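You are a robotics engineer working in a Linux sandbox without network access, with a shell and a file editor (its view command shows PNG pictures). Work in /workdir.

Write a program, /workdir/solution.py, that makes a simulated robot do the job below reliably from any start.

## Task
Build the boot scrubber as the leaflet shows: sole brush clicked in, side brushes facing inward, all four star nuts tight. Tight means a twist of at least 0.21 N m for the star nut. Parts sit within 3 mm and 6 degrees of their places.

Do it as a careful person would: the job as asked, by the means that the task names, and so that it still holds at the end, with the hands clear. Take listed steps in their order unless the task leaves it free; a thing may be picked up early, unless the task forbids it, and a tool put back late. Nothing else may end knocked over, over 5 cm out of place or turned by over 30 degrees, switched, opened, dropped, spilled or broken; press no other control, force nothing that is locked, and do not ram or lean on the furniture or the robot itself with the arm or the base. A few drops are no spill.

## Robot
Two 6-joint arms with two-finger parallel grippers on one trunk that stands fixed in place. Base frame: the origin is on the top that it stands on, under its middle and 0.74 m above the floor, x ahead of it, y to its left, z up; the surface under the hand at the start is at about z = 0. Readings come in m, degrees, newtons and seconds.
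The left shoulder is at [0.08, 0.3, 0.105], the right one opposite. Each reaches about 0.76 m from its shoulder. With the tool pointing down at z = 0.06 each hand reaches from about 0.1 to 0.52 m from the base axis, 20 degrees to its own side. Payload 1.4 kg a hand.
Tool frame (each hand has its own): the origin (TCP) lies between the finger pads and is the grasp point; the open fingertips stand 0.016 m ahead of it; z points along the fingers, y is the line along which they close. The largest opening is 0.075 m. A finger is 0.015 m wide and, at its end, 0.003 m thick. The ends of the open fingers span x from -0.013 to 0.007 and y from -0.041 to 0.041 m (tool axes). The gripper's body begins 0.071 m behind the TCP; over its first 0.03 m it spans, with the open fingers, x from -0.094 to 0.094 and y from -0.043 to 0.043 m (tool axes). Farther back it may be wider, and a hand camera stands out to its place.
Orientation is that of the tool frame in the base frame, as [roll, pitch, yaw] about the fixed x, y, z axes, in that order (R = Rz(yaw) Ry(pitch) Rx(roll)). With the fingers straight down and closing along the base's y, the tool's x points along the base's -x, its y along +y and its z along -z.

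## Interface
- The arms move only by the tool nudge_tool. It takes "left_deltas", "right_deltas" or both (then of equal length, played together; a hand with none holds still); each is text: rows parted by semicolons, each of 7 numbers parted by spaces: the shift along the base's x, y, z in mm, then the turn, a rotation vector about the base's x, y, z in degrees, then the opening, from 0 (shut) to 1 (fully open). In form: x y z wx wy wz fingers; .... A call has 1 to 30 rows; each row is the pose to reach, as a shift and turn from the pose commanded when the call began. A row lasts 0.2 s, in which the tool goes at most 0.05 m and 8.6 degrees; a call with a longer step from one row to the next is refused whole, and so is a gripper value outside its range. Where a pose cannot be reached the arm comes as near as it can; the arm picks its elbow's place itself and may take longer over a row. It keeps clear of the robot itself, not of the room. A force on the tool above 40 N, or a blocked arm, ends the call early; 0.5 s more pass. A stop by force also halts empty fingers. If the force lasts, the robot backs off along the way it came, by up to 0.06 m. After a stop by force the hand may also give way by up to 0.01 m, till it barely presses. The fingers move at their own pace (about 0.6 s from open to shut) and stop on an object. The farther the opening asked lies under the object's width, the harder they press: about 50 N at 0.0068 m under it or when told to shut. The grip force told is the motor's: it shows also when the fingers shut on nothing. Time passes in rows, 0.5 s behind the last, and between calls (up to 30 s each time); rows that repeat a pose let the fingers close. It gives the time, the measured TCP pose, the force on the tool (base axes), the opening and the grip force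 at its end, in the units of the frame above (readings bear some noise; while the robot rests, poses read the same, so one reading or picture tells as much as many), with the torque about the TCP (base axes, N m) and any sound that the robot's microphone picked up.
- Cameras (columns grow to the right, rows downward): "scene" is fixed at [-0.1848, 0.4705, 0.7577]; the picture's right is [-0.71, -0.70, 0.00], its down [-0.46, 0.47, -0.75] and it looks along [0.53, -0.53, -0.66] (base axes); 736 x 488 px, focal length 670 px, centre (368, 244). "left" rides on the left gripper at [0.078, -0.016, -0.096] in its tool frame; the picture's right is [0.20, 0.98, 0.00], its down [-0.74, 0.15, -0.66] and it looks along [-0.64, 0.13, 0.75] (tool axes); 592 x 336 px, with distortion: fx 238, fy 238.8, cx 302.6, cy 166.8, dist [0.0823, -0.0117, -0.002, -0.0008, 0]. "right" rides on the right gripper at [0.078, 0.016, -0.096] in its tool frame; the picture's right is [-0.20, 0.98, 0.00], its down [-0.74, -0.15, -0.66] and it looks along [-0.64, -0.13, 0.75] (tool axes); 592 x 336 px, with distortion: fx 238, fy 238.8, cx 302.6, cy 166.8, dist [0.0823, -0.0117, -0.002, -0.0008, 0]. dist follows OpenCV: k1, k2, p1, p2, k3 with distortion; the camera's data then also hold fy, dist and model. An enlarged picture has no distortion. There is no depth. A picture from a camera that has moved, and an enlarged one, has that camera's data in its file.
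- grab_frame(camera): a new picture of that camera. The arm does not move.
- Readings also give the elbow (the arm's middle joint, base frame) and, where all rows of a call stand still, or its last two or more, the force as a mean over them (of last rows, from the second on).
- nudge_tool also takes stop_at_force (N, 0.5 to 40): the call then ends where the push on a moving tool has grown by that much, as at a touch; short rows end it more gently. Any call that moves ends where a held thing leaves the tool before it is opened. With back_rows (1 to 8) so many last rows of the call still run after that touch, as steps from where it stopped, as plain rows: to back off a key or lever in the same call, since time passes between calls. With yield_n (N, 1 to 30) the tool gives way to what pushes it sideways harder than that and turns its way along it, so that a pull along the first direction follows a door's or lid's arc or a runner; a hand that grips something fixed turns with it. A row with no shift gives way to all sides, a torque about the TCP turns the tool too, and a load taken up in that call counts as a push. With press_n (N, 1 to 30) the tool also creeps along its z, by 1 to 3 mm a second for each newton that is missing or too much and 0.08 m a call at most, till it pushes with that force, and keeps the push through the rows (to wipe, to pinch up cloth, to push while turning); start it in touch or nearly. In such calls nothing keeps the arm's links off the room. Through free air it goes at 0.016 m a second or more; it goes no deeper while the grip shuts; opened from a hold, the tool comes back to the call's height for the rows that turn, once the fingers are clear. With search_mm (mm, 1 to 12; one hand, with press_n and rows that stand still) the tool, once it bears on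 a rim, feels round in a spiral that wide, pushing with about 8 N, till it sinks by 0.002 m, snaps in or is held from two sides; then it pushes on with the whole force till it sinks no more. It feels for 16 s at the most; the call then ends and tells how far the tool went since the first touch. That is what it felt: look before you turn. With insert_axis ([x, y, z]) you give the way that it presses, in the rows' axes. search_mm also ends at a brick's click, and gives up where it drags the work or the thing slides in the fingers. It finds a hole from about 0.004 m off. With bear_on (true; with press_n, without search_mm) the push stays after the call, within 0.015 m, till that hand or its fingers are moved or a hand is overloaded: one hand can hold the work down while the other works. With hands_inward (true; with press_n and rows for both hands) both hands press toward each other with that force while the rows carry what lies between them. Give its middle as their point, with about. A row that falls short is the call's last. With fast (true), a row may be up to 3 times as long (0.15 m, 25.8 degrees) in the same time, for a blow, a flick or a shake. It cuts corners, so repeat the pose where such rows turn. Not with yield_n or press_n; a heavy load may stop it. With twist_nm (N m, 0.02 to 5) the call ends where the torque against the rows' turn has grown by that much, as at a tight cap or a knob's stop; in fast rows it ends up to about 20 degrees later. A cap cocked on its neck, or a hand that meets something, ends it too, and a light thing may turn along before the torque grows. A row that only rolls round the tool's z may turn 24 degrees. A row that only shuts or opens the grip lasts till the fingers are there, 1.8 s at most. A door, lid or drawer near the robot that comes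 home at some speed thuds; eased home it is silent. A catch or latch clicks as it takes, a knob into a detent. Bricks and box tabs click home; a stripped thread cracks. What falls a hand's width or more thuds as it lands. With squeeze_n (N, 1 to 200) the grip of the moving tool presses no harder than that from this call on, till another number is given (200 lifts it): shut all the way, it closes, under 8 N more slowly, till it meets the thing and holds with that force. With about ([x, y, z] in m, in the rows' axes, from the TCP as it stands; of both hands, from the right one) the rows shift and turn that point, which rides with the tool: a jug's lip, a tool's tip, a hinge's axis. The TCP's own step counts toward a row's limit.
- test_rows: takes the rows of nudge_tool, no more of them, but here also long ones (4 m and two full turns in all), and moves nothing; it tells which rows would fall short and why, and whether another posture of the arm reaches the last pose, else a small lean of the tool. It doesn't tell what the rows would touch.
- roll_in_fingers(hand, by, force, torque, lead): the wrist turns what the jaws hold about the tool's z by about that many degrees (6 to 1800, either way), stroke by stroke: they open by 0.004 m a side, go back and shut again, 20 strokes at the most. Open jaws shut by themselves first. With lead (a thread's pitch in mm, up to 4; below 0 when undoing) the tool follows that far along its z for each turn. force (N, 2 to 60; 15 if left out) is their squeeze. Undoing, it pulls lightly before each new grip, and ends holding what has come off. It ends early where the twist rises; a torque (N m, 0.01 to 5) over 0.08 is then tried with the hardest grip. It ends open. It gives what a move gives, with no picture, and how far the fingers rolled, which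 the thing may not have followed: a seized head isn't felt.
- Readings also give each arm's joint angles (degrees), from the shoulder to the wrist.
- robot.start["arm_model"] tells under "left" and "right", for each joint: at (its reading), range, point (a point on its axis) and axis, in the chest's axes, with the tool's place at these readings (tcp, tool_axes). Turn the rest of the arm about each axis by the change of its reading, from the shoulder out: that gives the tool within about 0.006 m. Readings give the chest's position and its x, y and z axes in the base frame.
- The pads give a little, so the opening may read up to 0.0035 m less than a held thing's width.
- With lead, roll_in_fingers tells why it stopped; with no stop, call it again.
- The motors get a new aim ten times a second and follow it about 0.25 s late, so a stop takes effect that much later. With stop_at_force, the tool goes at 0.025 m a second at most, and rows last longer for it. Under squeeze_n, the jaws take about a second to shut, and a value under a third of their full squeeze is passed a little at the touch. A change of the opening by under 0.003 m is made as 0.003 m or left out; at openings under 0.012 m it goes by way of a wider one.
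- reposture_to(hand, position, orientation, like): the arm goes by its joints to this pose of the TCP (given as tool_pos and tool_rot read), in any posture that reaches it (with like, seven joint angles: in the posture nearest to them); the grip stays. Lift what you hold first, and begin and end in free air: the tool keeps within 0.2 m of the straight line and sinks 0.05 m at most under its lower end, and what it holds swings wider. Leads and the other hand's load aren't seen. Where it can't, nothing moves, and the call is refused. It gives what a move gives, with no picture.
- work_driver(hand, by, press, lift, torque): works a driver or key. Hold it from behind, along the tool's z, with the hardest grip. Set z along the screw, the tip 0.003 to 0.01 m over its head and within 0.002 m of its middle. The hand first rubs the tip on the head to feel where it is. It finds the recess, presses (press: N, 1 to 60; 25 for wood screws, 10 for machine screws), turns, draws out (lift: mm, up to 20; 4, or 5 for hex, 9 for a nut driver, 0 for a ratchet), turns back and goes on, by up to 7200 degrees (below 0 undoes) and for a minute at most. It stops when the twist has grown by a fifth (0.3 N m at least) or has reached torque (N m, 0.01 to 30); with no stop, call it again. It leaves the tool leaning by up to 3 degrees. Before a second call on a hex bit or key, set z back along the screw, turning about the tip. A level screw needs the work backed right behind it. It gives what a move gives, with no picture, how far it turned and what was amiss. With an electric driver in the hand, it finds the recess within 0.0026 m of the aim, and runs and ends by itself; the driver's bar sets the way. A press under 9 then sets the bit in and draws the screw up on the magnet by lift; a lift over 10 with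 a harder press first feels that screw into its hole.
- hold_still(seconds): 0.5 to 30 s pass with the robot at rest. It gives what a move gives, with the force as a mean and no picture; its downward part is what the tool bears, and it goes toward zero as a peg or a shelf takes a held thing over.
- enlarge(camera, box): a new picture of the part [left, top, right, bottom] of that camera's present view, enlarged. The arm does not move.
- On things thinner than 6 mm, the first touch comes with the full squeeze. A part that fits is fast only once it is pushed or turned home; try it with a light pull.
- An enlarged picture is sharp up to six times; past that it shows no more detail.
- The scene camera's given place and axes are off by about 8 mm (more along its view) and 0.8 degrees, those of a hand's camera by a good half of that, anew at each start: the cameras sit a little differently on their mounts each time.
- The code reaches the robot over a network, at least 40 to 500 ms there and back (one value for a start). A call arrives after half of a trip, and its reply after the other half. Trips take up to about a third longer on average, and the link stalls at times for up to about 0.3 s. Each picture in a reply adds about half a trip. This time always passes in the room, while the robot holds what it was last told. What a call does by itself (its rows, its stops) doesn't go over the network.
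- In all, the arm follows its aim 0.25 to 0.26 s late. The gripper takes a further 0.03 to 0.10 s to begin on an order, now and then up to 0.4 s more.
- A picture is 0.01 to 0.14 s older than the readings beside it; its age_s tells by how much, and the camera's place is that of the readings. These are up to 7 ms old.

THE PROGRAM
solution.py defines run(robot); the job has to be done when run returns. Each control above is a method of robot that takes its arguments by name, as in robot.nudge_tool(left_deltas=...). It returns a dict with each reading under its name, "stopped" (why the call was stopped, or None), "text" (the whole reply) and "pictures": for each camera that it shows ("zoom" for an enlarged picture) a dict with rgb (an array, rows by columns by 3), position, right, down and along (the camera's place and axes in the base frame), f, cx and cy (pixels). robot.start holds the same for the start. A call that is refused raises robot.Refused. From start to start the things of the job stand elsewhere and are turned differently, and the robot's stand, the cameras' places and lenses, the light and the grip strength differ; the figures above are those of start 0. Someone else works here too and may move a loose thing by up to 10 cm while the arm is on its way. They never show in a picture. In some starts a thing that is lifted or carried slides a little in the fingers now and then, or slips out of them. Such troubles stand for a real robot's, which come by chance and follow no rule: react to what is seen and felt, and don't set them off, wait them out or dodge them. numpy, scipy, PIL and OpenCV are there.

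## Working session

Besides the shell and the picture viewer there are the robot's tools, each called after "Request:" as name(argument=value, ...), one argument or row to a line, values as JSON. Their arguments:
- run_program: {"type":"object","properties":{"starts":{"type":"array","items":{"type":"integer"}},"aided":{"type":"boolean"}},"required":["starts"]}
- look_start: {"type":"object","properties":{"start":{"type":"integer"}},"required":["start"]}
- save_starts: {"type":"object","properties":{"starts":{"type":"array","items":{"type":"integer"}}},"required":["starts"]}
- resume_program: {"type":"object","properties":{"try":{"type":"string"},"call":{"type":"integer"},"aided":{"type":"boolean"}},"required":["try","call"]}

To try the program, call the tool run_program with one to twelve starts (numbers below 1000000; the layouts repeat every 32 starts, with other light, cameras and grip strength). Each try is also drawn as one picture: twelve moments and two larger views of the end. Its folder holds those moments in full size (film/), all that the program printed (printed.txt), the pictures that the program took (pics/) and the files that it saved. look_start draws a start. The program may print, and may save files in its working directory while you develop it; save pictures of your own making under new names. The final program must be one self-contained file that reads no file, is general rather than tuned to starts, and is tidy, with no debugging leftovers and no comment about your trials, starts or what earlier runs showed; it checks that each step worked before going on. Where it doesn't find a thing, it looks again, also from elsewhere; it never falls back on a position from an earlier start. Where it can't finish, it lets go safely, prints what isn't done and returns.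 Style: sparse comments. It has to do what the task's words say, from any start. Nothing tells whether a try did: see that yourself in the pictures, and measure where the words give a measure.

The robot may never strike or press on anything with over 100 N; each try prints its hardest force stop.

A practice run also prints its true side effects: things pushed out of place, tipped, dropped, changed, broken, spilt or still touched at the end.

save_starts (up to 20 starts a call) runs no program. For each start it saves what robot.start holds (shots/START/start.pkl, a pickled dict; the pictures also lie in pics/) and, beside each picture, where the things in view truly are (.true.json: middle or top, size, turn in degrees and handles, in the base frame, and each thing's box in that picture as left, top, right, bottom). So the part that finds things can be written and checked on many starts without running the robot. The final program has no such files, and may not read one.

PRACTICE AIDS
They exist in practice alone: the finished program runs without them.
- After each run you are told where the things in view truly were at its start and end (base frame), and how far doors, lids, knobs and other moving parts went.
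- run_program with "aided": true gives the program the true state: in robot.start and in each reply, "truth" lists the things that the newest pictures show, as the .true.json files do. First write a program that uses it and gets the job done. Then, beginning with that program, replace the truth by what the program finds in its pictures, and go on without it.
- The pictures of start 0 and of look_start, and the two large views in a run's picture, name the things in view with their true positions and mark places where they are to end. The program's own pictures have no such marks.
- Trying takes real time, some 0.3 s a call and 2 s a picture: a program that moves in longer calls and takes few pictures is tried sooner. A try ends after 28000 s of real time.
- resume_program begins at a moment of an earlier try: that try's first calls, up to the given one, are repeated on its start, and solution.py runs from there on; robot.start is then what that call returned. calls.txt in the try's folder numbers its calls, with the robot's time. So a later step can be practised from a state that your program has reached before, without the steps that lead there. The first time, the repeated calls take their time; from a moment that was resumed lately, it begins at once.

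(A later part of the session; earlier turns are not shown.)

```bash
cd /workdir && wc -l src/*.py && cat build.sh && ls dev
```

```text
   169 src/a_kin.py
   317 src/b_vis.py
   201 src/c_parts.py
   140 src/d_cal.py
   197 src/e_arm.py
   284 src/f_cell.py
   105 src/fz_tumbled.py
   500 src/g_survey.py
   313 src/h_plan.py
   443 src/i_job.py
  2669 total
#!/bin/bash
# ./build.sh [dev files...]  -> solution.py
cd /workdir; cat src/*.py "$@" > solution.py; python3 -m py_compile solution.py && wc -l solution.py
af.py
blob.py
cal.pkl
cl.py
col.py
cr.py
dims.py
dl.py
ds.py
ed.py
ev.py
ev2.py
ext.py
fing.py
fr.py
guard.py
guard2.py
guard3.py
guard4.py
held.py
ho.py
hooks.py
kin0.py
layouts.py
lf.py
lib.py
ls.py
ls2.py
ls3.py
ls4.py
ly.py
m1.py
mont.py
nut1.py
nut2.py
nut3.py
oddness.txt
offline.py
old_h_job.py
p_kin.py
p_models.py
p_probe.py
p_vis.py
pl.py
pl2.py
reg.py
reg2.py
rum.py
rum2.py
show.sh
so.py
state.sh
sum.sh
t1.py
t10.py
t11.py
t12.py
t13.py
t2.py
t3.py
t4.py
t5.py
t6.py
t7.py
t8.py
t9.py
tools.py
top.py
tow1.py
tow2.py
v
x1.py
x2.py
x3.py
x4.py
x5.py
x6.py
y1.py
y10.py
y2.py
y3.py
y4.py
y5.py
y6.py
y7.py
y8.py
y9.py
```

```bash
cd /workdir && cat src/h_plan.py
```

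```text
# ---------------------------------------------------------------- planning

HOVER = 0.06
ABOVE = 0.012
SKEW = {"scraper bar": 0.45}
TIPS = np.array([[x, y, 14.5] for x in (-5, 7) for y in (-2.5, 2.5)]) / 1000
Way = namedtuple("Way", "cost arm turn grip opening skew", defaults=[0, np.eye(4)])


def width_in(kind, grip):
    return np.ptp(SHAPES[kind].corners @ grip[:3, 1])


def hover(kind, G):
    return G @ pose(None, [0 if kind in ROUND else 0.025, 0, -HOVER])


def lifted(G, skew):
    return shifted(G, G[:3, :3] @ skew[:3, :3] @ G[2, :3] * 0.03)


def by_edges(kind, grip):
    return kind == "scraper bar" and width_in(kind, grip) > 0.03


def round_grips(thing):
    """Tool poses on a small part that lies in any way, each with a cost."""
    middle = apply(thing.T, [0, 0, 0.0115]) if thing.kind == "nut" else thing.middle()
    floor, out = apply(thing.T, thing.shape.corners)[:, 2].min(), []
    for axis in [S[:3, 0] for S in turns(36)] + [UP, -UP]:
        y, width = thing.T[:3, :3] @ axis, np.ptp(thing.shape.corners @ axis)
        for lean in range(-45, 51, 5) if abs(y[2]) < 0.2 else ():
            z = rot(y * lean * DEG) @ unit(y * y[2] - UP)
            R = np.c_[np.cross(y, z), y, z]
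            room = middle[2] - floor - 0.002 - 0.005 * abs(R[2, 0]) - (width / 2 + 0.007) * abs(y[2])
            past = min(room / -z[2], 0.0145)
            if past > 0.0035:
                out.append((inv(thing.T) @ pose(R, middle + z * (past - 0.0145)), abs(lean) / 25 + 6 * abs(y[2])))
    return out


def long_grips(thing):
    """Tool poses on a long part that lies in any way, each with a cost."""
    out = []
    for R in faces(thing.kind):
        if (R @ longest(thing.kind))[0] and R[2] @ thing.T[2, :3] > 0.4:
            T = resting(thing.kind, R, np.zeros(3))
            body = apply(T, thing.shape.hulls[0])[:, 2] * 1000
            tips = max(body.mean() - 14.5, min(3, body.max() - 5))
            for along in (0, 15, -15, 30, -30):
                out += [(inv(T) @ G, cost + 1 + abs(along) / 20) for G, cost in grips(0, range(-40, 61, 10), 10, tips, along)]
    return out


def on_top(thing, draw):
    """A random point on the upper side of one of a part's boxes."""
    low, high = thing.shape.boxes[int(draw(0, len(thing.shape.boxes)))]
    point, k = low + (high - low) * draw(0, 1, 3), np.abs(thing.T[2, :3]).argmax()
    point = np.clip(point, low + 0.005, high - 0.005)
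    point[k] = high[k] if thing.T[2, k] > 0 else low[k]
    return apply(thing.T, point)


def towed(thing, at, shift):
    """About where a part gets to when it is dragged by one point."""
    lever = (at - thing.middle()) * [1, 1, 0]
    R = rz(0.5 * np.cross(lever, shift)[2] / (0.05 ** 2 + lever @ lever))
    return pose(R, at + shift - R @ at) @ thing.T


class Planner(Survey):
    def loose(self, kind):
        return [t for t in self.all_of(kind) if t.seat is None]

    def free_seats(self, kind):
        taken = [t.seat for t in self.all_of(kind)]
        return [k for k in range(len(SEATS[kind])) if k not in taken]

    def rate(self, arm, poses, opening, skip=(), more=()):
        """The cost of passing through these tool poses, by joint margins and clearance."""
        qs, room = [], 0.012
        for T in poses:
            qs.append(self.cal.joints(arm.hand, T))
            if margin(qs[-1]) < 1.5:
                return np.inf
        for q in qs:
            room = self.clearance(arm, q, opening, False, skip, more, room)
            if room < 0.001:
                return np.inf
        return 8 / min(map(margin, qs)) + 0.004 / room

    def rate_pick(self, arm, thing, grip, skew=np.eye(4)):
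        """The cost of taking a part with this grip, and the opening for it."""
        G, best = thing.T @ grip @ skew, (np.inf, 0)
        if margin(self.cal.joints(arm.hand, lifted(G, skew))) < 1:
            return best
        poses, width = (G, backed(G, 0.02), backed(G, 0.045), hover(thing.kind, G)), width_in(thing.kind, grip)
        for k, extra in enumerate((0.024, 0.016, 0.01)):
            opening = min(width + extra, OPEN)
            best = min(best, (self.rate(arm, poses, opening, more=[thing]) + 0.7 * k + self.misgiving(arm, G), opening))
            if best[0] < 2:
                break
        if best[0] == np.inf or self.clearance(arm, arm.joints(G), width, False, [thing], within=0.002) < -0.001:
            return np.inf, 0
        return best[0] + 3 - 100 * GUARDED[arm.hand].gap(np.eye(4), arm.balls(arm.joints(G), best[1], False)[:-3], 0.03), best[1]

    def misgiving(self, arm, G):
        """An extra cost for tool poses like those at which something went wrong."""
        gaps = (apart(G, T) for hand, T in self.mishaps if hand == arm.hand)
        return sum(np.exp(-(d / 0.03) ** 2) * (1 + 3 * np.exp(-(a / 0.35) ** 2)) for d, a in gaps)

    def ways_to_pick(self, thing):
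        """The ways to take a part as it lies, cheapest first."""
        kind, ways = thing.kind, []
        likes = [S for S in LIKES[kind] if (thing.T @ S)[2, 2] > (0.95 if kind in ROUND else 0.5)]
        if likes:
            ways = self.ways_among(thing, GRIPS[kind], likes)
        if not ways or abs(thing.T[2, 2]) < 0.95:
            ways += self.ways_among(thing, round_grips(thing) if kind in ROUND else long_grips(thing), [np.eye(4)])
        return sorted(ways, key=lambda way: way.cost)

    def ways_among(self, thing, grips, likes):
        ways = []
        for arm in self.arms.values():
            for grip, cost in grips:
                more, opening, S = best_of(((*self.rate_pick(arm, thing, S @ grip), S) for S in likes), min)
                if more < np.inf:
                    ways.append(Way(cost + more, arm, S, grip, opening))
        if grips and sum(way.cost < 6 for way in ways) < 3:
            ways += self.odd_ways(thing, [(S @ grip, cost) for S in likes for grip, cost in grips])
        return ways

    def odd_ways(self, thing, grips):
        """Variations of the usual grips for a part that is far off or hemmed in. With a skew, the part turns to meet the pads."""
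        ways, draw = [], self.rng.uniform
        for k in range(4000):
            arm, (grip, cost) = self.arms[HANDS[k % 2]], grips[self.rng.integers(len(grips))]
            G = thing.T @ pose(rz(draw(-0.25, 0.25) * (thing.kind in ROUND))) @ grip
            lengthwise, slack = unit(np.cross(G[:3, 1], UP)), 0.1 if by_edges(thing.kind, grip) else 1
            shallow, along = draw(0, 0.007) * slack, draw(-0.012, 0.012) * (thing.kind in LONG)
            tilt = draw(-1, 1) * SKEW.get(thing.kind, 0.2) * slack
            grip, skew = inv(thing.T) @ shifted(backed(G, shallow), lengthwise * along), pose(rot(lengthwise @ G[:3, :3] * tilt))
            more, opening = self.rate_pick(arm, thing, grip, skew)
            if more < np.inf:
                ways.append(Way(cost + more + 1 + 300 * shallow + 60 * abs(along) + 12 * abs(tilt), arm, np.eye(4), grip, opening, skew))
            if len(ways) == 60:
                break
        return sorted(ways, key=lambda way: way.cost)[:15]

    def rate_seat(self, arm, thing, grip, place, lift):
        G, entry = self.frame.T @ place @ grip, ENTRY[thing.kind]
        low = shifted(G, UP * lift)
        poses = shifted(G, UP * (entry + ABOVE)), low, shifted(G, UP * (entry + lift) / 2), backed(low, 0.03)
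        cost = self.rate(arm, poses, min(width_in(thing.kind, grip) + 0.01, OPEN), [thing])
        return cost + (self.misgiving(arm, G) + 100 * lift if cost < np.inf else 0)

    def best_place(self, arm, thing, grip, seat):
        """(cost, the part's pose on the frame, how high over that it is let go) for a part held this way."""
        kind, best = thing.kind, (np.inf, None, 0)
        for place in [SEATS[kind][seat] @ S for S in LIKES[kind] if (S @ grip)[2, 2] < 0.3]:
            for lift in LIFTS.get(kind, [0]):
                cost = self.rate_seat(arm, thing, grip, place, lift) if 100 * lift < best[0] else np.inf
                if cost < best[0]:
                    best = cost, place, lift
        return best

    def direct_ways(self, thing, seats, known):
        """For each seat the cheapest (cost, way) that brings a part there in one go."""
        best = {seat: (np.inf, None) for seat in seats}
        for way in self.ways_to_pick(thing):
            for seat in seats:
                if way.cost + 0.5 < best[seat][0]:
                    key = way.arm.hand, way.grip.tobytes(), seat
                    if key not in known:
                        known[key] = self.best_place(way.arm, thing, way.grip, seat)[0]
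                    best[seat] = best_of([best[seat], (way.cost + known[key], way)], min)
        return best

    def next_move(self, kind):
        """Shares the loose parts out among the free seats; gives the easiest (part, seat, way or None)."""
        things, seats, known = self.loose(kind), self.free_seats(kind), {}
        ways = [self.direct_ways(thing, seats, known) for thing in things]
        shares = [list(zip(range(len(things)), order)) for order in permutations(seats, len(things))]
        share = min(shares, key=lambda share: sum(min(ways[k][seat][0], 50) for k, seat in share))
        in_the_way = [footprint(self.frame, thing.middle(), 0.02) for thing in things]
        k, seat = min(share, key=lambda pair: (not in_the_way[pair[0]], ways[pair[0]][pair[1]][0]))
        return things[k], seat, ways[k][seat][1]

    def stations(self, kind, sides):
        """A part on bare table, lying on one of these sides, at places for putting it down on its way; the handiest first."""
        P = level(0, 12).reshape(-1, 3)
        reach = np.sort([np.linalg.norm(P[:, :2] - BASE[h][:2], axis=1) for h in HANDS], 0)
        handy = np.abs(reach[0] - 0.33) + 0.4 * np.maximum(reach[1] - 0.42, 0) + self.rng.uniform(0, 0.06, len(P))
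        poses = [resting(kind, rz(yaw) @ R, at) for at in P[np.argsort(handy)[:250]] for R in sides
                 for yaw in self.rng.uniform(0, 2 * np.pi, 1 if kind in ROUND else 3) if at[0] > 0.12]
        return (Thing(kind, T) for T in poses if self.room(kind, T) > 0.028)

    def plan_detour(self, thing, seat, ways):
        """A way of holding a part, and a pose on the table from which it can be brought to its seat (if one is given)."""
        known, onward, kind, sides = {}, {}, thing.kind, [np.eye(3)]
        if kind in ROUND and not any((thing.T @ S)[2, 2] > 0.95 for S in LIKES[kind]):
            sides += [ry(np.pi / 2)] + [ry(np.pi)] * (seat is None)
        if kind in LONG and seat is None and all((S @ ways[0].grip)[2, 2] > -0.5 for S in LIKES[kind]):
            sides = [min(faces(kind), key=lambda R: R[2] @ ways[0].grip[:3, 2])]
        self.things.remove(thing)
        best = np.inf, None, None
        for station in islice(self.stations(kind, sides), 150):
            for way in ways:
                grips = [S @ way.grip for S in LIKES[kind] if (station.T @ S @ way.grip)[2, 2] < -0.5]
                cost, grip = best_of([(np.inf, None), *((self.rate_pick(way.arm, station, grip)[0], grip) for grip in grips)], min)
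                if cost + way.cost + 1 < best[0]:
                    if station not in onward:
                        onward[station] = 0 if seat is None else self.direct_ways(station, [seat], known)[seat][0]
                    total = cost + way.cost + onward[station]
                    if total < best[0]:
                        best = total, way, station.T @ grip @ inv(way.grip)
            if len(onward) > (6 if best[1] else 40):
                break
        self.things.append(thing)
        return best[1:]

    def second_holds(self, giver, thing, grip, seat):
        """The ways in which the other hand can take hold of a long part beside this grip, cheapest first."""
        kind, taker, ways = thing.kind, self.other(giver), []
        wide, lengthwise = giver.hand_balls(min(width_in(kind, grip) + 0.024, OPEN)), unit(longest(kind))
        giving = np.vstack([placed(backed(grip, d), wide) for d in (0, 0.035, 0.07)])
        for usual, cost in GRIPS[kind]:
            opening = min(width_in(kind, usual) + 0.024, OPEN)
            taking = np.vstack([placed(T, taker.hand_balls(opening)) for T in (np.eye(4), pose(None, -UP * 0.03), hover(kind, np.eye(4)))])
            for off in (-0.04, -0.02, 0, 0.02, 0.04):
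                hold = shifted(usual, lengthwise * (off - lengthwise @ usual[:3, 3]))
                onward = min(self.best_place(taker, thing, hold, seat)[0], 8)
                for S in LIKES[kind]:
                    gap = ball_gap(giving, placed(S @ hold, taking))
                    if gap > 0.005:
                        ways.append(Way(cost + onward + WEIGHT[kind] * 30 * abs(off) + 0.02 / gap, taker, S, hold, opening))
        return sorted(ways, key=lambda way: way.cost)[:40]

    def plan_handover(self, giver, thing, grip, seat):
        """The joints at which a hand holds out a long part with this grip, and the other hand's way of taking it."""
        ways, best, draw = self.second_holds(giver, thing, grip, seat), (np.inf, None, None), self.rng.uniform
        self.things.remove(thing)
        for _ in range(1500 * bool(ways)):
            G = pose(tool_down(-giver.side * draw(0, 2), draw(0, 1.7)) @ rz(draw(-np.pi, np.pi)), draw([0.2, -0.15, 0.09], [0.5, 0.15, 0.24]))
            q, part = self.cal.joints(giver.hand, G), Thing(thing.kind, G @ inv(grip))
            if margin(q) < 5 or apply(part.T, part.shape.corners)[:, 2].min() < 0.04 or self.room(part.kind, part.T) < 0.028:
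                continue
            own = self.rate(giver, [G, backed(G, 0.07)], OPEN) + 15 * G[2, 3] + self.misgiving(giver, G)
            for way in ways:
                H = part.T @ way.turn @ way.grip
                if own + way.cost + 0.5 < best[0] and margin(self.cal.joints(way.arm.hand, H)) > 5:
                    cost = own + way.cost + self.rate_pick(way.arm, part, way.turn @ way.grip)[0]
                    A, B = giver.balls(q, OPEN, False), way.arm.balls(way.arm.joints(H), OPEN, False)
                    if cost < best[0] and min(ball_gap(A[-9:], B), ball_gap(A, B[-9:])) > 0.05:
                        best = cost, q, way
        self.things.append(thing)
        return best[1:]

    def roundabout(self, thing, seat):
        """A way to take a part that can't be brought to its seat in one go."""
        ways = self.ways_to_pick(thing)
        way = self.plan_detour(thing, seat, ways)[0] if ways else None
        if way is None and thing.kind in LONG:
            costs = [way.cost + min([99] + [w.cost for w in self.second_holds(way.arm, thing, way.grip, seat)]) for way in ways[:16]]
            way = next((ways[k] for k in np.argsort(costs)[:6] if self.plan_handover(ways[k].arm, thing, ways[k].grip, seat)[1]), None)
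        return way or next(iter(ways), None)

    def hardship(self, kind, T):
        """How far a part at pose T is from lying handy: not too far from an arm nor too near, pointing at it, with room round it."""
        outs = [(apply(T, SHAPES[kind].middle) - BASE[h])[:2] for h in HANDS]
        across = np.cross(UP, T[:3, :3] @ unit(longest(kind)))[:2] * (kind in LONG)
        reach = min(np.linalg.norm(out) + 0.12 * abs(unit(out) @ across) for out in outs)
        return max(reach - 0.45, 0) + max(0.16 - outs[0][0], 0) + 1.5 * (0.03 - self.room(kind, T))

    def plan_tow(self, thing):
        """An arm, its pose with the shut fingertips on a part, and the shift that drags the part to a handier place."""
        kind, draw, corners = thing.kind, self.rng.uniform, apply(thing.T, thing.shape.corners)
        base = corners[corners[:, 2] < corners[:, 2].min() + 0.004]
        self.things.remove(thing)
        best, room = (self.hardship(kind, thing.T) - 0.005, None, None, None), self.room(kind, thing.T)
        for k in range(20000):
            arm, at = self.arms[HANDS[k % 2]], on_top(thing, draw)
            shift = rz(draw(-np.pi, np.pi))[:, 0] * draw(0.03, 0.08)
            R = tool_down(bearing(arm.hand, at) + draw(-0.8, 0.8), draw(0, 1.3)) @ rz(draw(-2, 2))
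            G = pose(R, at - min(TIPS @ R.T, key=lambda tip: tip[2]))
            tips_over = ((base - at) @ unit(shift)).max() < 0.6 * (at[2] - base[0, 2])
            if tips_over or margin(self.cal.joints(arm.hand, G)) < 2 or thing.shape.gap(thing.T, np.r_[at, 0.002][None]) > 0:
                continue
            cost = self.hardship(kind, towed(thing, at, shift))
            if cost > best[0] or min(self.room(kind, towed(thing, at, shift * u)) - min(room + 0.01 * u, 0.006) for u in (0.3, 0.6, 1)) < -0.003:
                continue
            path = [shifted(G, shift * u) for u in (0, 0.3, 0.6, 1)] + [shifted(G, shift + UP * 0.02)]
            cost += 0.004 * (self.rate(arm, path, 0) + self.rate(arm, [shifted(G, UP * z) for z in (0.003, 0.025)], 0, more=[thing]))
            best = best_of([best, (cost + 0.004 * self.misgiving(arm, G), arm, G, shift)], min)
        self.things.append(thing)
        return best[1:]

    def plan_strokes(self, seat):
        """The arm and its tool poses on a nut for the longest clockwise stroke."""
        best = -np.inf, None, None
        for arm in self.arms.values():
            for grip, cost in GRIPS["nut"]:
                poses = [SEATS["nut"][seat] @ S @ grip for S in turns(48)[::-1]]
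                costs = [self.rate(arm, [self.frame.T @ G, shifted(self.frame.T @ G, UP * 0.02)], 0.046, self.all_of("nut")) for G in poses]
                for first in range(48):
                    count = next((n for n in range(30) if costs[(first + n) % 48] > 3.5), 30)
                    run = (poses + poses)[first:first + count]
                    worth = count - 3 * cost - (2 * self.misgiving(arm, self.frame.T @ run[0]) if run else 0)
                    if count > 5 and worth > best[0] and self.rate(arm, [backed(shifted(self.frame.T @ run[0], UP * 0.008), 0.045)], 0.046) < np.inf:
                        best = worth, arm, run
        return best[1:]
```

```bash
cd /workdir && cat src/i_job.py
```

```text
# ---------------------------------------------------------------- the job

ORDER = ("sole brush", "scraper bar", "sleeve", "side brush", "nut")
PITCH = 0.00125
TORQUE = 0.3


class Gone(Failed):
    """A thing isn't where it was thought to be."""

    def __init__(self, thing):
        super().__init__("the %s isn't where it was" % thing.kind)
        self.thing = thing


def spin_of(T):
    """How far a pose is turned about its z."""
    return pose(rz(yaw_of(T)))


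def spins(kind):
    """Starting turns for fitting a part."""
    return np.outer((0, 0.3, -0.3) if kind == "nut" else (0,), np.eye(6)[5])


class Job(Planner):
    def sight_thing(self, view, thing, sizes):
        """Fits a part in a view, near the pose that it is thought to have."""
        args = [view], thing.shape, thing.T, spread_about(thing.T, thing.shape.middle, sizes)
        return max((best_fit(spins(thing.kind), *args, NARROWING[k:], self.in_the_way([thing])) for k in (1, 3)), key=lambda fit: fit.support)

    def sight_loose(self, view, thing, spread):
        """Corrects a loose part's pose from a view."""
        flat = np.abs(thing.T[2, :3]).max() > 0.9999
        tilt = (0.04 if flat else 0.08) if thing.kind in ROUND else (0.005 if flat else 0.04)
        fit = self.sight_thing(view, thing, [spread, spread, 0.0015 if flat else spread / 2, tilt, tilt, 0.3 if thing.kind == "nut" else 0.05])
        if fit.support < (0.25 if len(thing.shape.cores) else 0.4):
            raise Gone(thing)
        thing.T = levelled(thing.kind, fit.T)

    def sight_held(self, arm):
        """Finds how the part sits in the fingers. Earlier pictures count too, unless it has slid between the pads."""
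        thing, A = arm.held, adjoint(inv(arm.grasped))
        small = thing.kind in ROUND
        view = self.look(arm.hand, around(apply(arm.tool() @ arm.in_hand, thing.shape.middle), 0.035) if small else None)
        view.T, view.hides = inv(view.tool) @ view.T, [(shape, inv(view.tool) @ T) for shape, T in view.hides]
        spread = A @ np.diag([0.005, 0.0005, 0.006, 0.005, 0.08 if small else 0.04, 0.005]) ** 2 @ A.T
        spread += np.diag([0.0006, 0.0006, 0, 0, 0, 0.4]) ** 2 * (thing.kind == "nut")
        args = thing.shape, arm.grasped, spread, [0.003, 0.002, 0.001, 0.001]
        best = best_fit(spins(thing.kind) + untwist(inv(arm.grasped) @ arm.in_hand), [view], *args)
        slides = [A @ [x, 0, z, 0, turn, 0] for x in (-0.005, 0, 0.005) for z in (-0.005, 0, 0.005, 0.01, 0.015) for turn in (-0.08, 0, 0.08)]
        slid = best_fit(np.array(slides) + best.x * np.eye(6)[5] * small, [view], *args)
        best = slid if slid.support > best.support + 0.03 else best
        arm.shots = [v for v in arm.shots if apart(v.tool, view.tool)[0] > 0.02][-2:] + [view]
        fit = best_fit([untwist(inv(arm.grasped) @ arm.in_hand), best.x], arm.shots, *args)
        if Fit([view], thing.shape, fit.T, [1e-5] * 6, [0.001]).support < best.support - 0.07:
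            fit, arm.shots = best, [view]
        arm.in_hand = fit.T
        return fit

    def close_on(self, thing, way):
        """Grips a part; gives False if it lies so differently that the way has to be planned again."""
        arm, grip, was = way.arm, way.turn @ way.grip, thing.T
        self.acting = arm, thing.T @ grip @ way.skew
        self.travel(arm, hover(thing.kind, self.acting[1]))
        arm.grip(way.opening)
        view = self.look(arm.hand)
        for near in self.standing([thing]):
            if near.kind in COUNT and near.seat is None and near.shape.gap(near.T, np.r_[thing.middle(), 0.07][None]) < 0.02:
                fit = self.sight_thing(view, near, [0.004, 0.004, 0.001, 0.005, 0.005, 0.02])
                near.T = levelled(near.kind, fit.T) if fit.support > 0.5 and near.kind != "board" else near.T
        for rough in (0.008, 0.003):
            if thing.kind in ROUND or rough < 0.008:
                view = self.look(arm.hand, around(thing.middle(), 0.04) if thing.kind in ROUND else None)
            self.sight_loose(view, thing, rough)
            grip = inv(spin_of(inv(was) @ thing.T)) @ way.turn @ way.grip if thing.kind in ROUND else grip
            cost, opening = self.rate_pick(arm, thing, grip, way.skew)
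            G = thing.T @ grip @ way.skew
            if cost == np.inf or apart(G, self.acting[1])[0] > 0.012:
                return False
            if rough == 0.008 or apart(backed(G, 0.045), arm.aimed())[0] > 0.0025:
                if opening != arm.opening:
                    arm.grip(opening)
                arm.settle(backed(G, 0.045))
        arm.glide(shifted(G, -UP * 0.005 * by_edges(thing.kind, grip)))
        if apart(arm.tool(), G)[0] > 0.01:
            raise Gone(thing)
        arm.trim(G)
        arm.grip(0)
        if not max(width_in(thing.kind, grip) - 0.006, 0.001) < arm.width < width_in(thing.kind, grip) + 0.005:
            raise Gone(thing)
        arm.held, arm.in_hand = thing, inv(arm.tool()) @ G @ inv(grip)
        arm.in_hand[1, 3] = inv(grip)[1, 3]
        arm.grasped, arm.shots, arm.span = arm.in_hand.copy(), [], arm.width
        return True

    def tow(self, thing):
        """Drags a part that is hard to grip where it lies."""
        arm, G, shift = self.plan_tow(thing)
        if arm is None:
            return False
        self.park(self.other(arm))
        self.acting = arm, G
        self.travel(arm, shifted(G, UP * 0.025))
        arm.grip(0)
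        arm.settle(shifted(G, UP * 0.015), 0.003)
        arm.glide(G)
        arm.push(G, 5)
        arm.follow([shifted(G, shift * u) for u in np.linspace(0, 1, 20)], 5)
        arm.push(shifted(G, shift), 0)
        arm.glide(shifted(G, shift + UP * 0.02))
        thing.T = towed(thing, G[:3, 3], shift)
        return True

    def fetch(self, kind):
        if not self.loose(kind):
            self.survey_again()
            if not self.loose(kind):
                raise Failed("no %s was to be found" % kind)
        thing, seat, way = self.next_move(kind)
        way = way or self.roundabout(thing, seat)
        thing.goal, thing.place = seat, None
        if (way is None or way.cost > 12) and self.tow(thing):
            return self.search_for(thing)
        if way is None:
            raise Gone(thing)
        self.park(self.other(way.arm))
        if not self.close_on(thing, way):
            raise Failed("the %s lies otherwise than it seemed" % kind)
        way.arm.glide(lifted(way.arm.aimed(), way.skew))
        self.sight_held(way.arm)

    def hand_over(self, giver):
        """Passes a long part to the other hand, which takes it the right way up."""
        thing = giver.held
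        q, way = self.plan_handover(giver, thing, inv(giver.in_hand), thing.goal) if thing.kind in LONG else (None, None)
        if way is None:
            return False
        self.park(way.arm)
        self.acting = giver, self.cal.tool(giver.hand, q)
        self.travel(giver, q)
        self.sight_held(giver)
        thing.T = giver.tool() @ giver.in_hand
        if not (self.close_on(thing, way) or self.close_on(thing, way)):
            raise Gone(thing)
        self.let_go(giver, thing.T, 0.024, 0.07)
        self.park(giver)
        self.sight_held(way.arm)
        return True

    def let_go(self, arm, T, wider=0.014, back=0.035):
        thing = arm.held
        arm.grip(arm.span + wider)
        thing.T, arm.held = T, None
        arm.glide(backed(arm.aimed(), back), 0.008)

    def put_down(self, arm, T):
        self.travel(arm, shifted(T, UP * 0.028) @ inv(arm.in_hand))
        self.sight_held(arm)
        arm.settle(shifted(T, UP * 0.02) @ inv(arm.in_hand), 0.003)
        arm.glide(shifted(T, -UP * 0.002) @ inv(arm.in_hand), 0.003)
        self.let_go(arm, T)

    def set_aside(self, arm, seat=None):
        """Puts the held part on the table; with a seat, so that it can be brought there afterwards."""
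        station = self.plan_detour(arm.held, seat, [Way(0, arm, np.eye(4), inv(arm.in_hand))])[1]
        if station is not None:
            self.put_down(arm, station)
        return station is not None

    def frame_seen(self, arm, doubt=False):
        """The frame's pose as a hand's camera has it now; where that shows too little, as it was known."""
        seen = self.sight_frame(self.look(arm.hand), 0.42)
        if seen is None and doubt and not self.frame_stays():
            raise Gone(self.frame)
        return self.frame.T if seen is None else seen

    def preview(self, arm, G):
        """Looks at the frame from near the tool pose G, where the held part hides least of it."""
        lens, shape, options = self.lens[arm.hand], self.outline(self.frame)[0], []
        points = apply(self.frame.T, shape.P[::7])
        for x, y in scatter(0.075, 0.025):
            q = self.cal.joints(arm.hand, shifted(G, [x, y, 0]))
            q = self.raised(arm, q, max(0.2 - G[2, 3], 0.02)) if q is not None else q
            if margin(q) > 1 and self.clearance(arm, q) > 0.012:
                T = self.cal.tool(arm.hand, q)
                lens.T, lens.hides = T @ self.cal.eye(arm.hand), arm.shapes(q, arm.width)[:3] + [(arm.held.shape, T @ arm.in_hand)]
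                options.append((sightliness(lens, points, [(shape, self.frame.T)]).mean() / (0.1 + np.hypot(x, y)), q))
        if options:
            self.travel(arm, best_of(options)[1])
            self.sight_held(arm)
            self.frame_seen(arm, doubt=True)

    def line_up(self, arm, place):
        """Brings the held part to rest just above its way in; gives the tool's pose with the part in its seat."""
        thing, F = arm.held, self.frame.T
        rise = UP * (ENTRY[thing.kind] + ABOVE)
        for _ in range(4):
            arm.settle(shifted(F @ place, rise) @ inv(arm.in_hand))
            F = self.frame_seen(arm)
            self.sight_held(arm)
            held = self.cal.tool(arm.hand, arm.sighted()) @ arm.in_hand
            if thing.kind in ROUND:
                place = place @ spin_of(inv(F @ place) @ held)
            d, a = apart(shifted(F @ place, rise), held)
            if d < 0.0012 and a < (1.5 if thing.kind in ROUND else 0.5) * DEG:
                break
        return F @ place @ inv(arm.in_hand), place

    def short_of(self, arm, G):
        return arm.tool()[2, 3] - G[2, 3]

    def thread(self, arm, G, entry, lift):
        """Lowers the held part into its seat, feeling round where it catches."""
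        for height in (entry - 0.01, (entry - 0.01 + lift) / 2, lift):
            low = shifted(G, UP * height)
            arm.glide(low, 0.002 if height == entry - 0.01 else 0.004)
            for size in (0.001, 0.004), (0.004, 0.008):
                if self.short_of(arm, low) > 0.0045:
                    arm.wiggle(low, *size)
            if self.short_of(arm, G) < entry - 0.02 and arm.held.kind == "sleeve" and self.short_of(arm, low) > 0.0045:
                return arm.resync()
            if self.short_of(arm, low) > 0.0045:
                raise Failed("the %s doesn't go in" % arm.held.kind)
            if height <= lift:
                return
        arm.push(low, 5)
        arm.push(low, 0)

    def snapped(self):
        sounds = " ".join(self.heard)
        return sounds.rfind("snap") > sounds.rfind("pop")

    def press(self, arm, G, forces):
        for force in forces:
            if not self.snapped():
                arm.push(G, force)
        arm.push(G, 0)

    def click_in(self, arm, G):
        arm.glide(shifted(G, -UP * 0.004), 0.002)
        if self.short_of(arm, G) > 0.002:
            arm.wiggle(shifted(G, -UP * 0.006), 0.001, 0.004)
        self.press(arm, G, (10, 14, 18, 21))

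    def press_home(self, thing):
        """Presses on the sole brush with shut fingers; if it doesn't click, it counts as loose again."""
        top = thing.T @ mm(0, 0, 46)
        options = [(self.rate(arm, [G, shifted(G, UP * 0.025)], 0, [thing]) + cost, arm, G) for arm in self.arms.values()
                   for grip, cost in grips(0, range(0, 41, 10), 0, 0, pad=14.5) for G in (top @ S @ grip for S in turns(12))]
        cost, arm, G = best_of(options, min)
        if cost == np.inf:
            raise Failed("the sole brush can't be pressed home")
        self.park(self.other(arm))
        self.travel(arm, shifted(G, UP * 0.025))
        arm.grip(0)
        arm.settle(shifted(G, UP * 0.02), 0.003)
        arm.glide(G)
        self.press(arm, G, (8, 14, 19, 24, 28, 32))
        arm.glide(shifted(G, UP * 0.025))
        arm.grip(OPEN)
        if not self.snapped():
            thing.seat, thing.checked = None, False
            raise Failed("the sole brush doesn't click in")

    def misfit(self, view, thing, F):
        """How far a part is seen to be from its place on the frame at F."""
        thing.T = F @ thing.place
        fit = self.sight_thing(view, thing, [0.002, 0.002, 0.006, 0.02, 0.02, 0.3 if thing.kind == "nut" else 0.02])
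        return np.linalg.norm(apply(fit.T, thing.shape.middle) - thing.middle()) if fit.support > 0.35 else np.inf

    def check_seated(self, arm, thing, within):
        view = self.look(arm.hand)
        F = self.sight_frame(view, 0.42)
        if self.misfit(view, thing, self.frame.T if F is None else F) > within:
            self.recheck(thing)
        thing.checked = True

    def recheck(self, thing):
        views = self.close_looks(thing.middle(), 0.04 if thing.kind in ROUND else 0.11, [thing])
        if not np.median([self.misfit(view, thing, self.frame.T) for view in views]) < 0.005:
            raise Gone(thing)
        thing.checked = True

    def deliver(self, arm):
        """Brings the held part to its seat, or else to the table or the other hand for a better grip."""
        thing, grip = arm.held, inv(arm.in_hand)
        cost, place, lift = self.best_place(arm, thing, grip, thing.goal)
        if cost > 12 and self.set_aside(arm, thing.goal) or cost == np.inf and (self.hand_over(arm) or self.set_aside(arm)):
            return
        if cost == np.inf:
            raise Failed("the %s can't be brought to its place" % thing.kind)
        entry, G = ENTRY[thing.kind], self.frame.T @ place @ grip
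        self.acting, thing.place = (arm, G), shifted(place, UP * lift * (thing.kind == "nut"))
        self.preview(arm, shifted(G, UP * (entry + ABOVE)))
        self.travel(arm, shifted(self.frame.T @ place @ inv(arm.in_hand), UP * (entry + ABOVE)))
        G, place = self.line_up(arm, place)
        if self.rate_seat(arm, thing, inv(arm.in_hand), place, lift) == np.inf and apart(grip, inv(arm.in_hand))[0] > 0.003:
            raise Failed("the %s has slid in the fingers" % thing.kind)
        if thing.kind == "sole brush":
            self.click_in(arm, G)
        else:
            self.thread(arm, G, entry, lift)
        thing.seat, thing.place = thing.goal, shifted(place, UP * lift * (thing.kind == "nut"))
        self.let_go(arm, self.frame.T @ thing.place)
        self.cal.loosen(0.0005)
        self.check_seated(arm, thing, 0.003)

    def tighten(self, nut):
        """Screws a nut down stroke by stroke, till it resists at the height of its seat."""
        arm, run = self.plan_strokes(nut.seat)
        if arm is None:
            raise Failed("no hand can turn the nut")
        self.park(self.other(arm))
        self.acting = arm, self.frame.T @ run[0]

        def poses(F):
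            return [shifted(F @ G, UP * (nut.place[2, 3] - SEATS["nut"][0][2, 3])) for G in run]

        self.travel(arm, backed(poses(self.frame.T)[0], 0.045))
        arm.grip(0.046)
        F = self.frame_seen(arm, doubt=True)
        arm.settle(backed(poses(F)[0], 0.03))
        arm.glide(poses(F)[0])
        stalls = 0
        while nut.turned < 12 and stalls < 2:
            arm.grip(0)
            if not 0.024 < arm.width < 0.034:
                raise Gone(nut)
            turned, stalled = arm.screw(poses(F), TORQUE)
            stalls = stalls + 1 if stalled and (not stalls or turned < 30 * DEG) else int(stalled)
            nut.turned += turned / (2 * np.pi)
            nut.place[2, 3] = max(nut.place[2, 3] - PITCH * turned / (2 * np.pi), SEATS["nut"][0][2, 3] + 0.0005)
            arm.grip(0.046)
            arm.resync() if stalled else None
            arm.unwind(poses(F))
        arm.glide(backed(arm.aimed(), 0.035), 0.008)
        if stalls < 2:
            raise Gone(nut)
        nut.place[2, 3] = SEATS["nut"][0][2, 3]
        self.check_seated(arm, nut, 0.003)
        nut.tight = True

    def pending(self):
        """The next step in the leaflet's order, or None."""
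        for arm in self.arms.values():
            if arm.held:
                return partial(self.deliver, arm)
        for kind in ORDER:
            for thing in [t for t in self.all_of(kind) if t.seat is not None]:
                if not thing.checked:
                    return partial(self.recheck, thing)
                if kind == "sole brush" and not self.snapped():
                    return partial(self.press_home, thing)
                if kind == "nut" and not thing.tight:
                    return partial(self.tighten, thing)
            if self.free_seats(kind):
                return partial(self.fetch, kind)

    def back_off(self, arm):
        """Gets a hand clear of whatever it touches; gives a part that has slipped."""
        arm.grip(arm.opening)
        lost = arm.held if arm.slipped() else None
        if lost:
            lost.T, arm.span, arm.held = arm.tool() @ arm.in_hand, arm.width, lost if arm.width > 0.001 else None
        if arm.held:
            kind = arm.held.kind
            clear = (SEATS[kind][0][2, 3] + ENTRY[kind] + ABOVE) * footprint(self.frame, arm.tool()[:3, 3], 0.02)
            self.get_clear(arm, [shifted(arm.aimed(), UP * max(clear - (arm.tool() @ arm.in_hand)[2, 3], 0.01))])
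        else:
            arm.grip(max(arm.opening, arm.width + 0.014))
            if min(self.clearance(arm, arm.q), self.arm_gap(arm, arm.q)) < 0.015:
                self.get_clear(arm, [backed(arm.aimed(), 0.04), shifted(arm.aimed(), UP * 0.03)])
        return lost

    def recover(self, why):
        """Takes stock after a step that went wrong."""
        gone, busy = {getattr(why, "thing", None)}, [arm for arm in self.arms.values() if arm.held]
        if self.acting:
            (arm, G), self.acting = self.acting, None
            self.mishaps.append((arm.hand, G))
            busy = [arm] + [other for other in busy if other is not arm]
        gone |= {self.back_off(arm) for arm in busy}
        if self.frame in gone or not self.frame_stays():
            for arm in self.arms.values():
                self.park(arm)
            self.follow_frame()
        for thing in gone - {None, self.frame}:
            self.search_for(thing)

    def search_for(self, thing):
        """Gives up what is known of a part's pose and finds it anew. One that fell right over its seat may be in it."""
        for arm in self.arms.values():
            if arm.held is thing and not self.set_aside(arm):
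                return
        if thing.seat is None and thing.place is not None and np.linalg.norm((self.frame.T @ thing.place - thing.T)[:2, 3]) < 0.008:
            thing.seat = thing.goal
            return self.place_frame()
        self.things.remove(thing)
        self.last_seen[thing.kind] = thing.middle()
        self.survey_again(thing.middle())

    def build(self):
        self.survey()
        trouble, troubles = None, 0
        for _ in range(120):
            step = partial(self.recover, trouble) if trouble else self.pending()
            if step is None:
                return
            try:
                step()
                trouble = None
            except Failed as why:
                trouble, troubles = why, troubles + 1
                if troubles > 24:
                    raise

    def leave(self):
        """Puts down whatever is held and draws the hands back."""
        for arm in self.arms.values():
            with suppress(Failed):
                self.back_off(arm)
                if arm.held:
                    self.set_aside(arm)
            self.park(arm)

    def undone(self):
        out = ["%d %s not in place" % (len(self.free_seats(kind)), kind) for kind in ORDER if self.free_seats(kind)]
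        out += [] if self.snapped() else ["the sole brush isn't clicked in"]
        loose = 4 - sum(nut.tight for nut in self.all_of("nut"))
        return out + ["%d nut not tight" % loose] * bool(loose)


def run(robot):
    job = Job(robot)
    try:
        job.build()
    except Failed as why:
        print("Stopped:", why)
    job.leave()
    print("Not done: " + "; ".join(job.undone()) if job.undone() else "The boot scrubber is built.")
```

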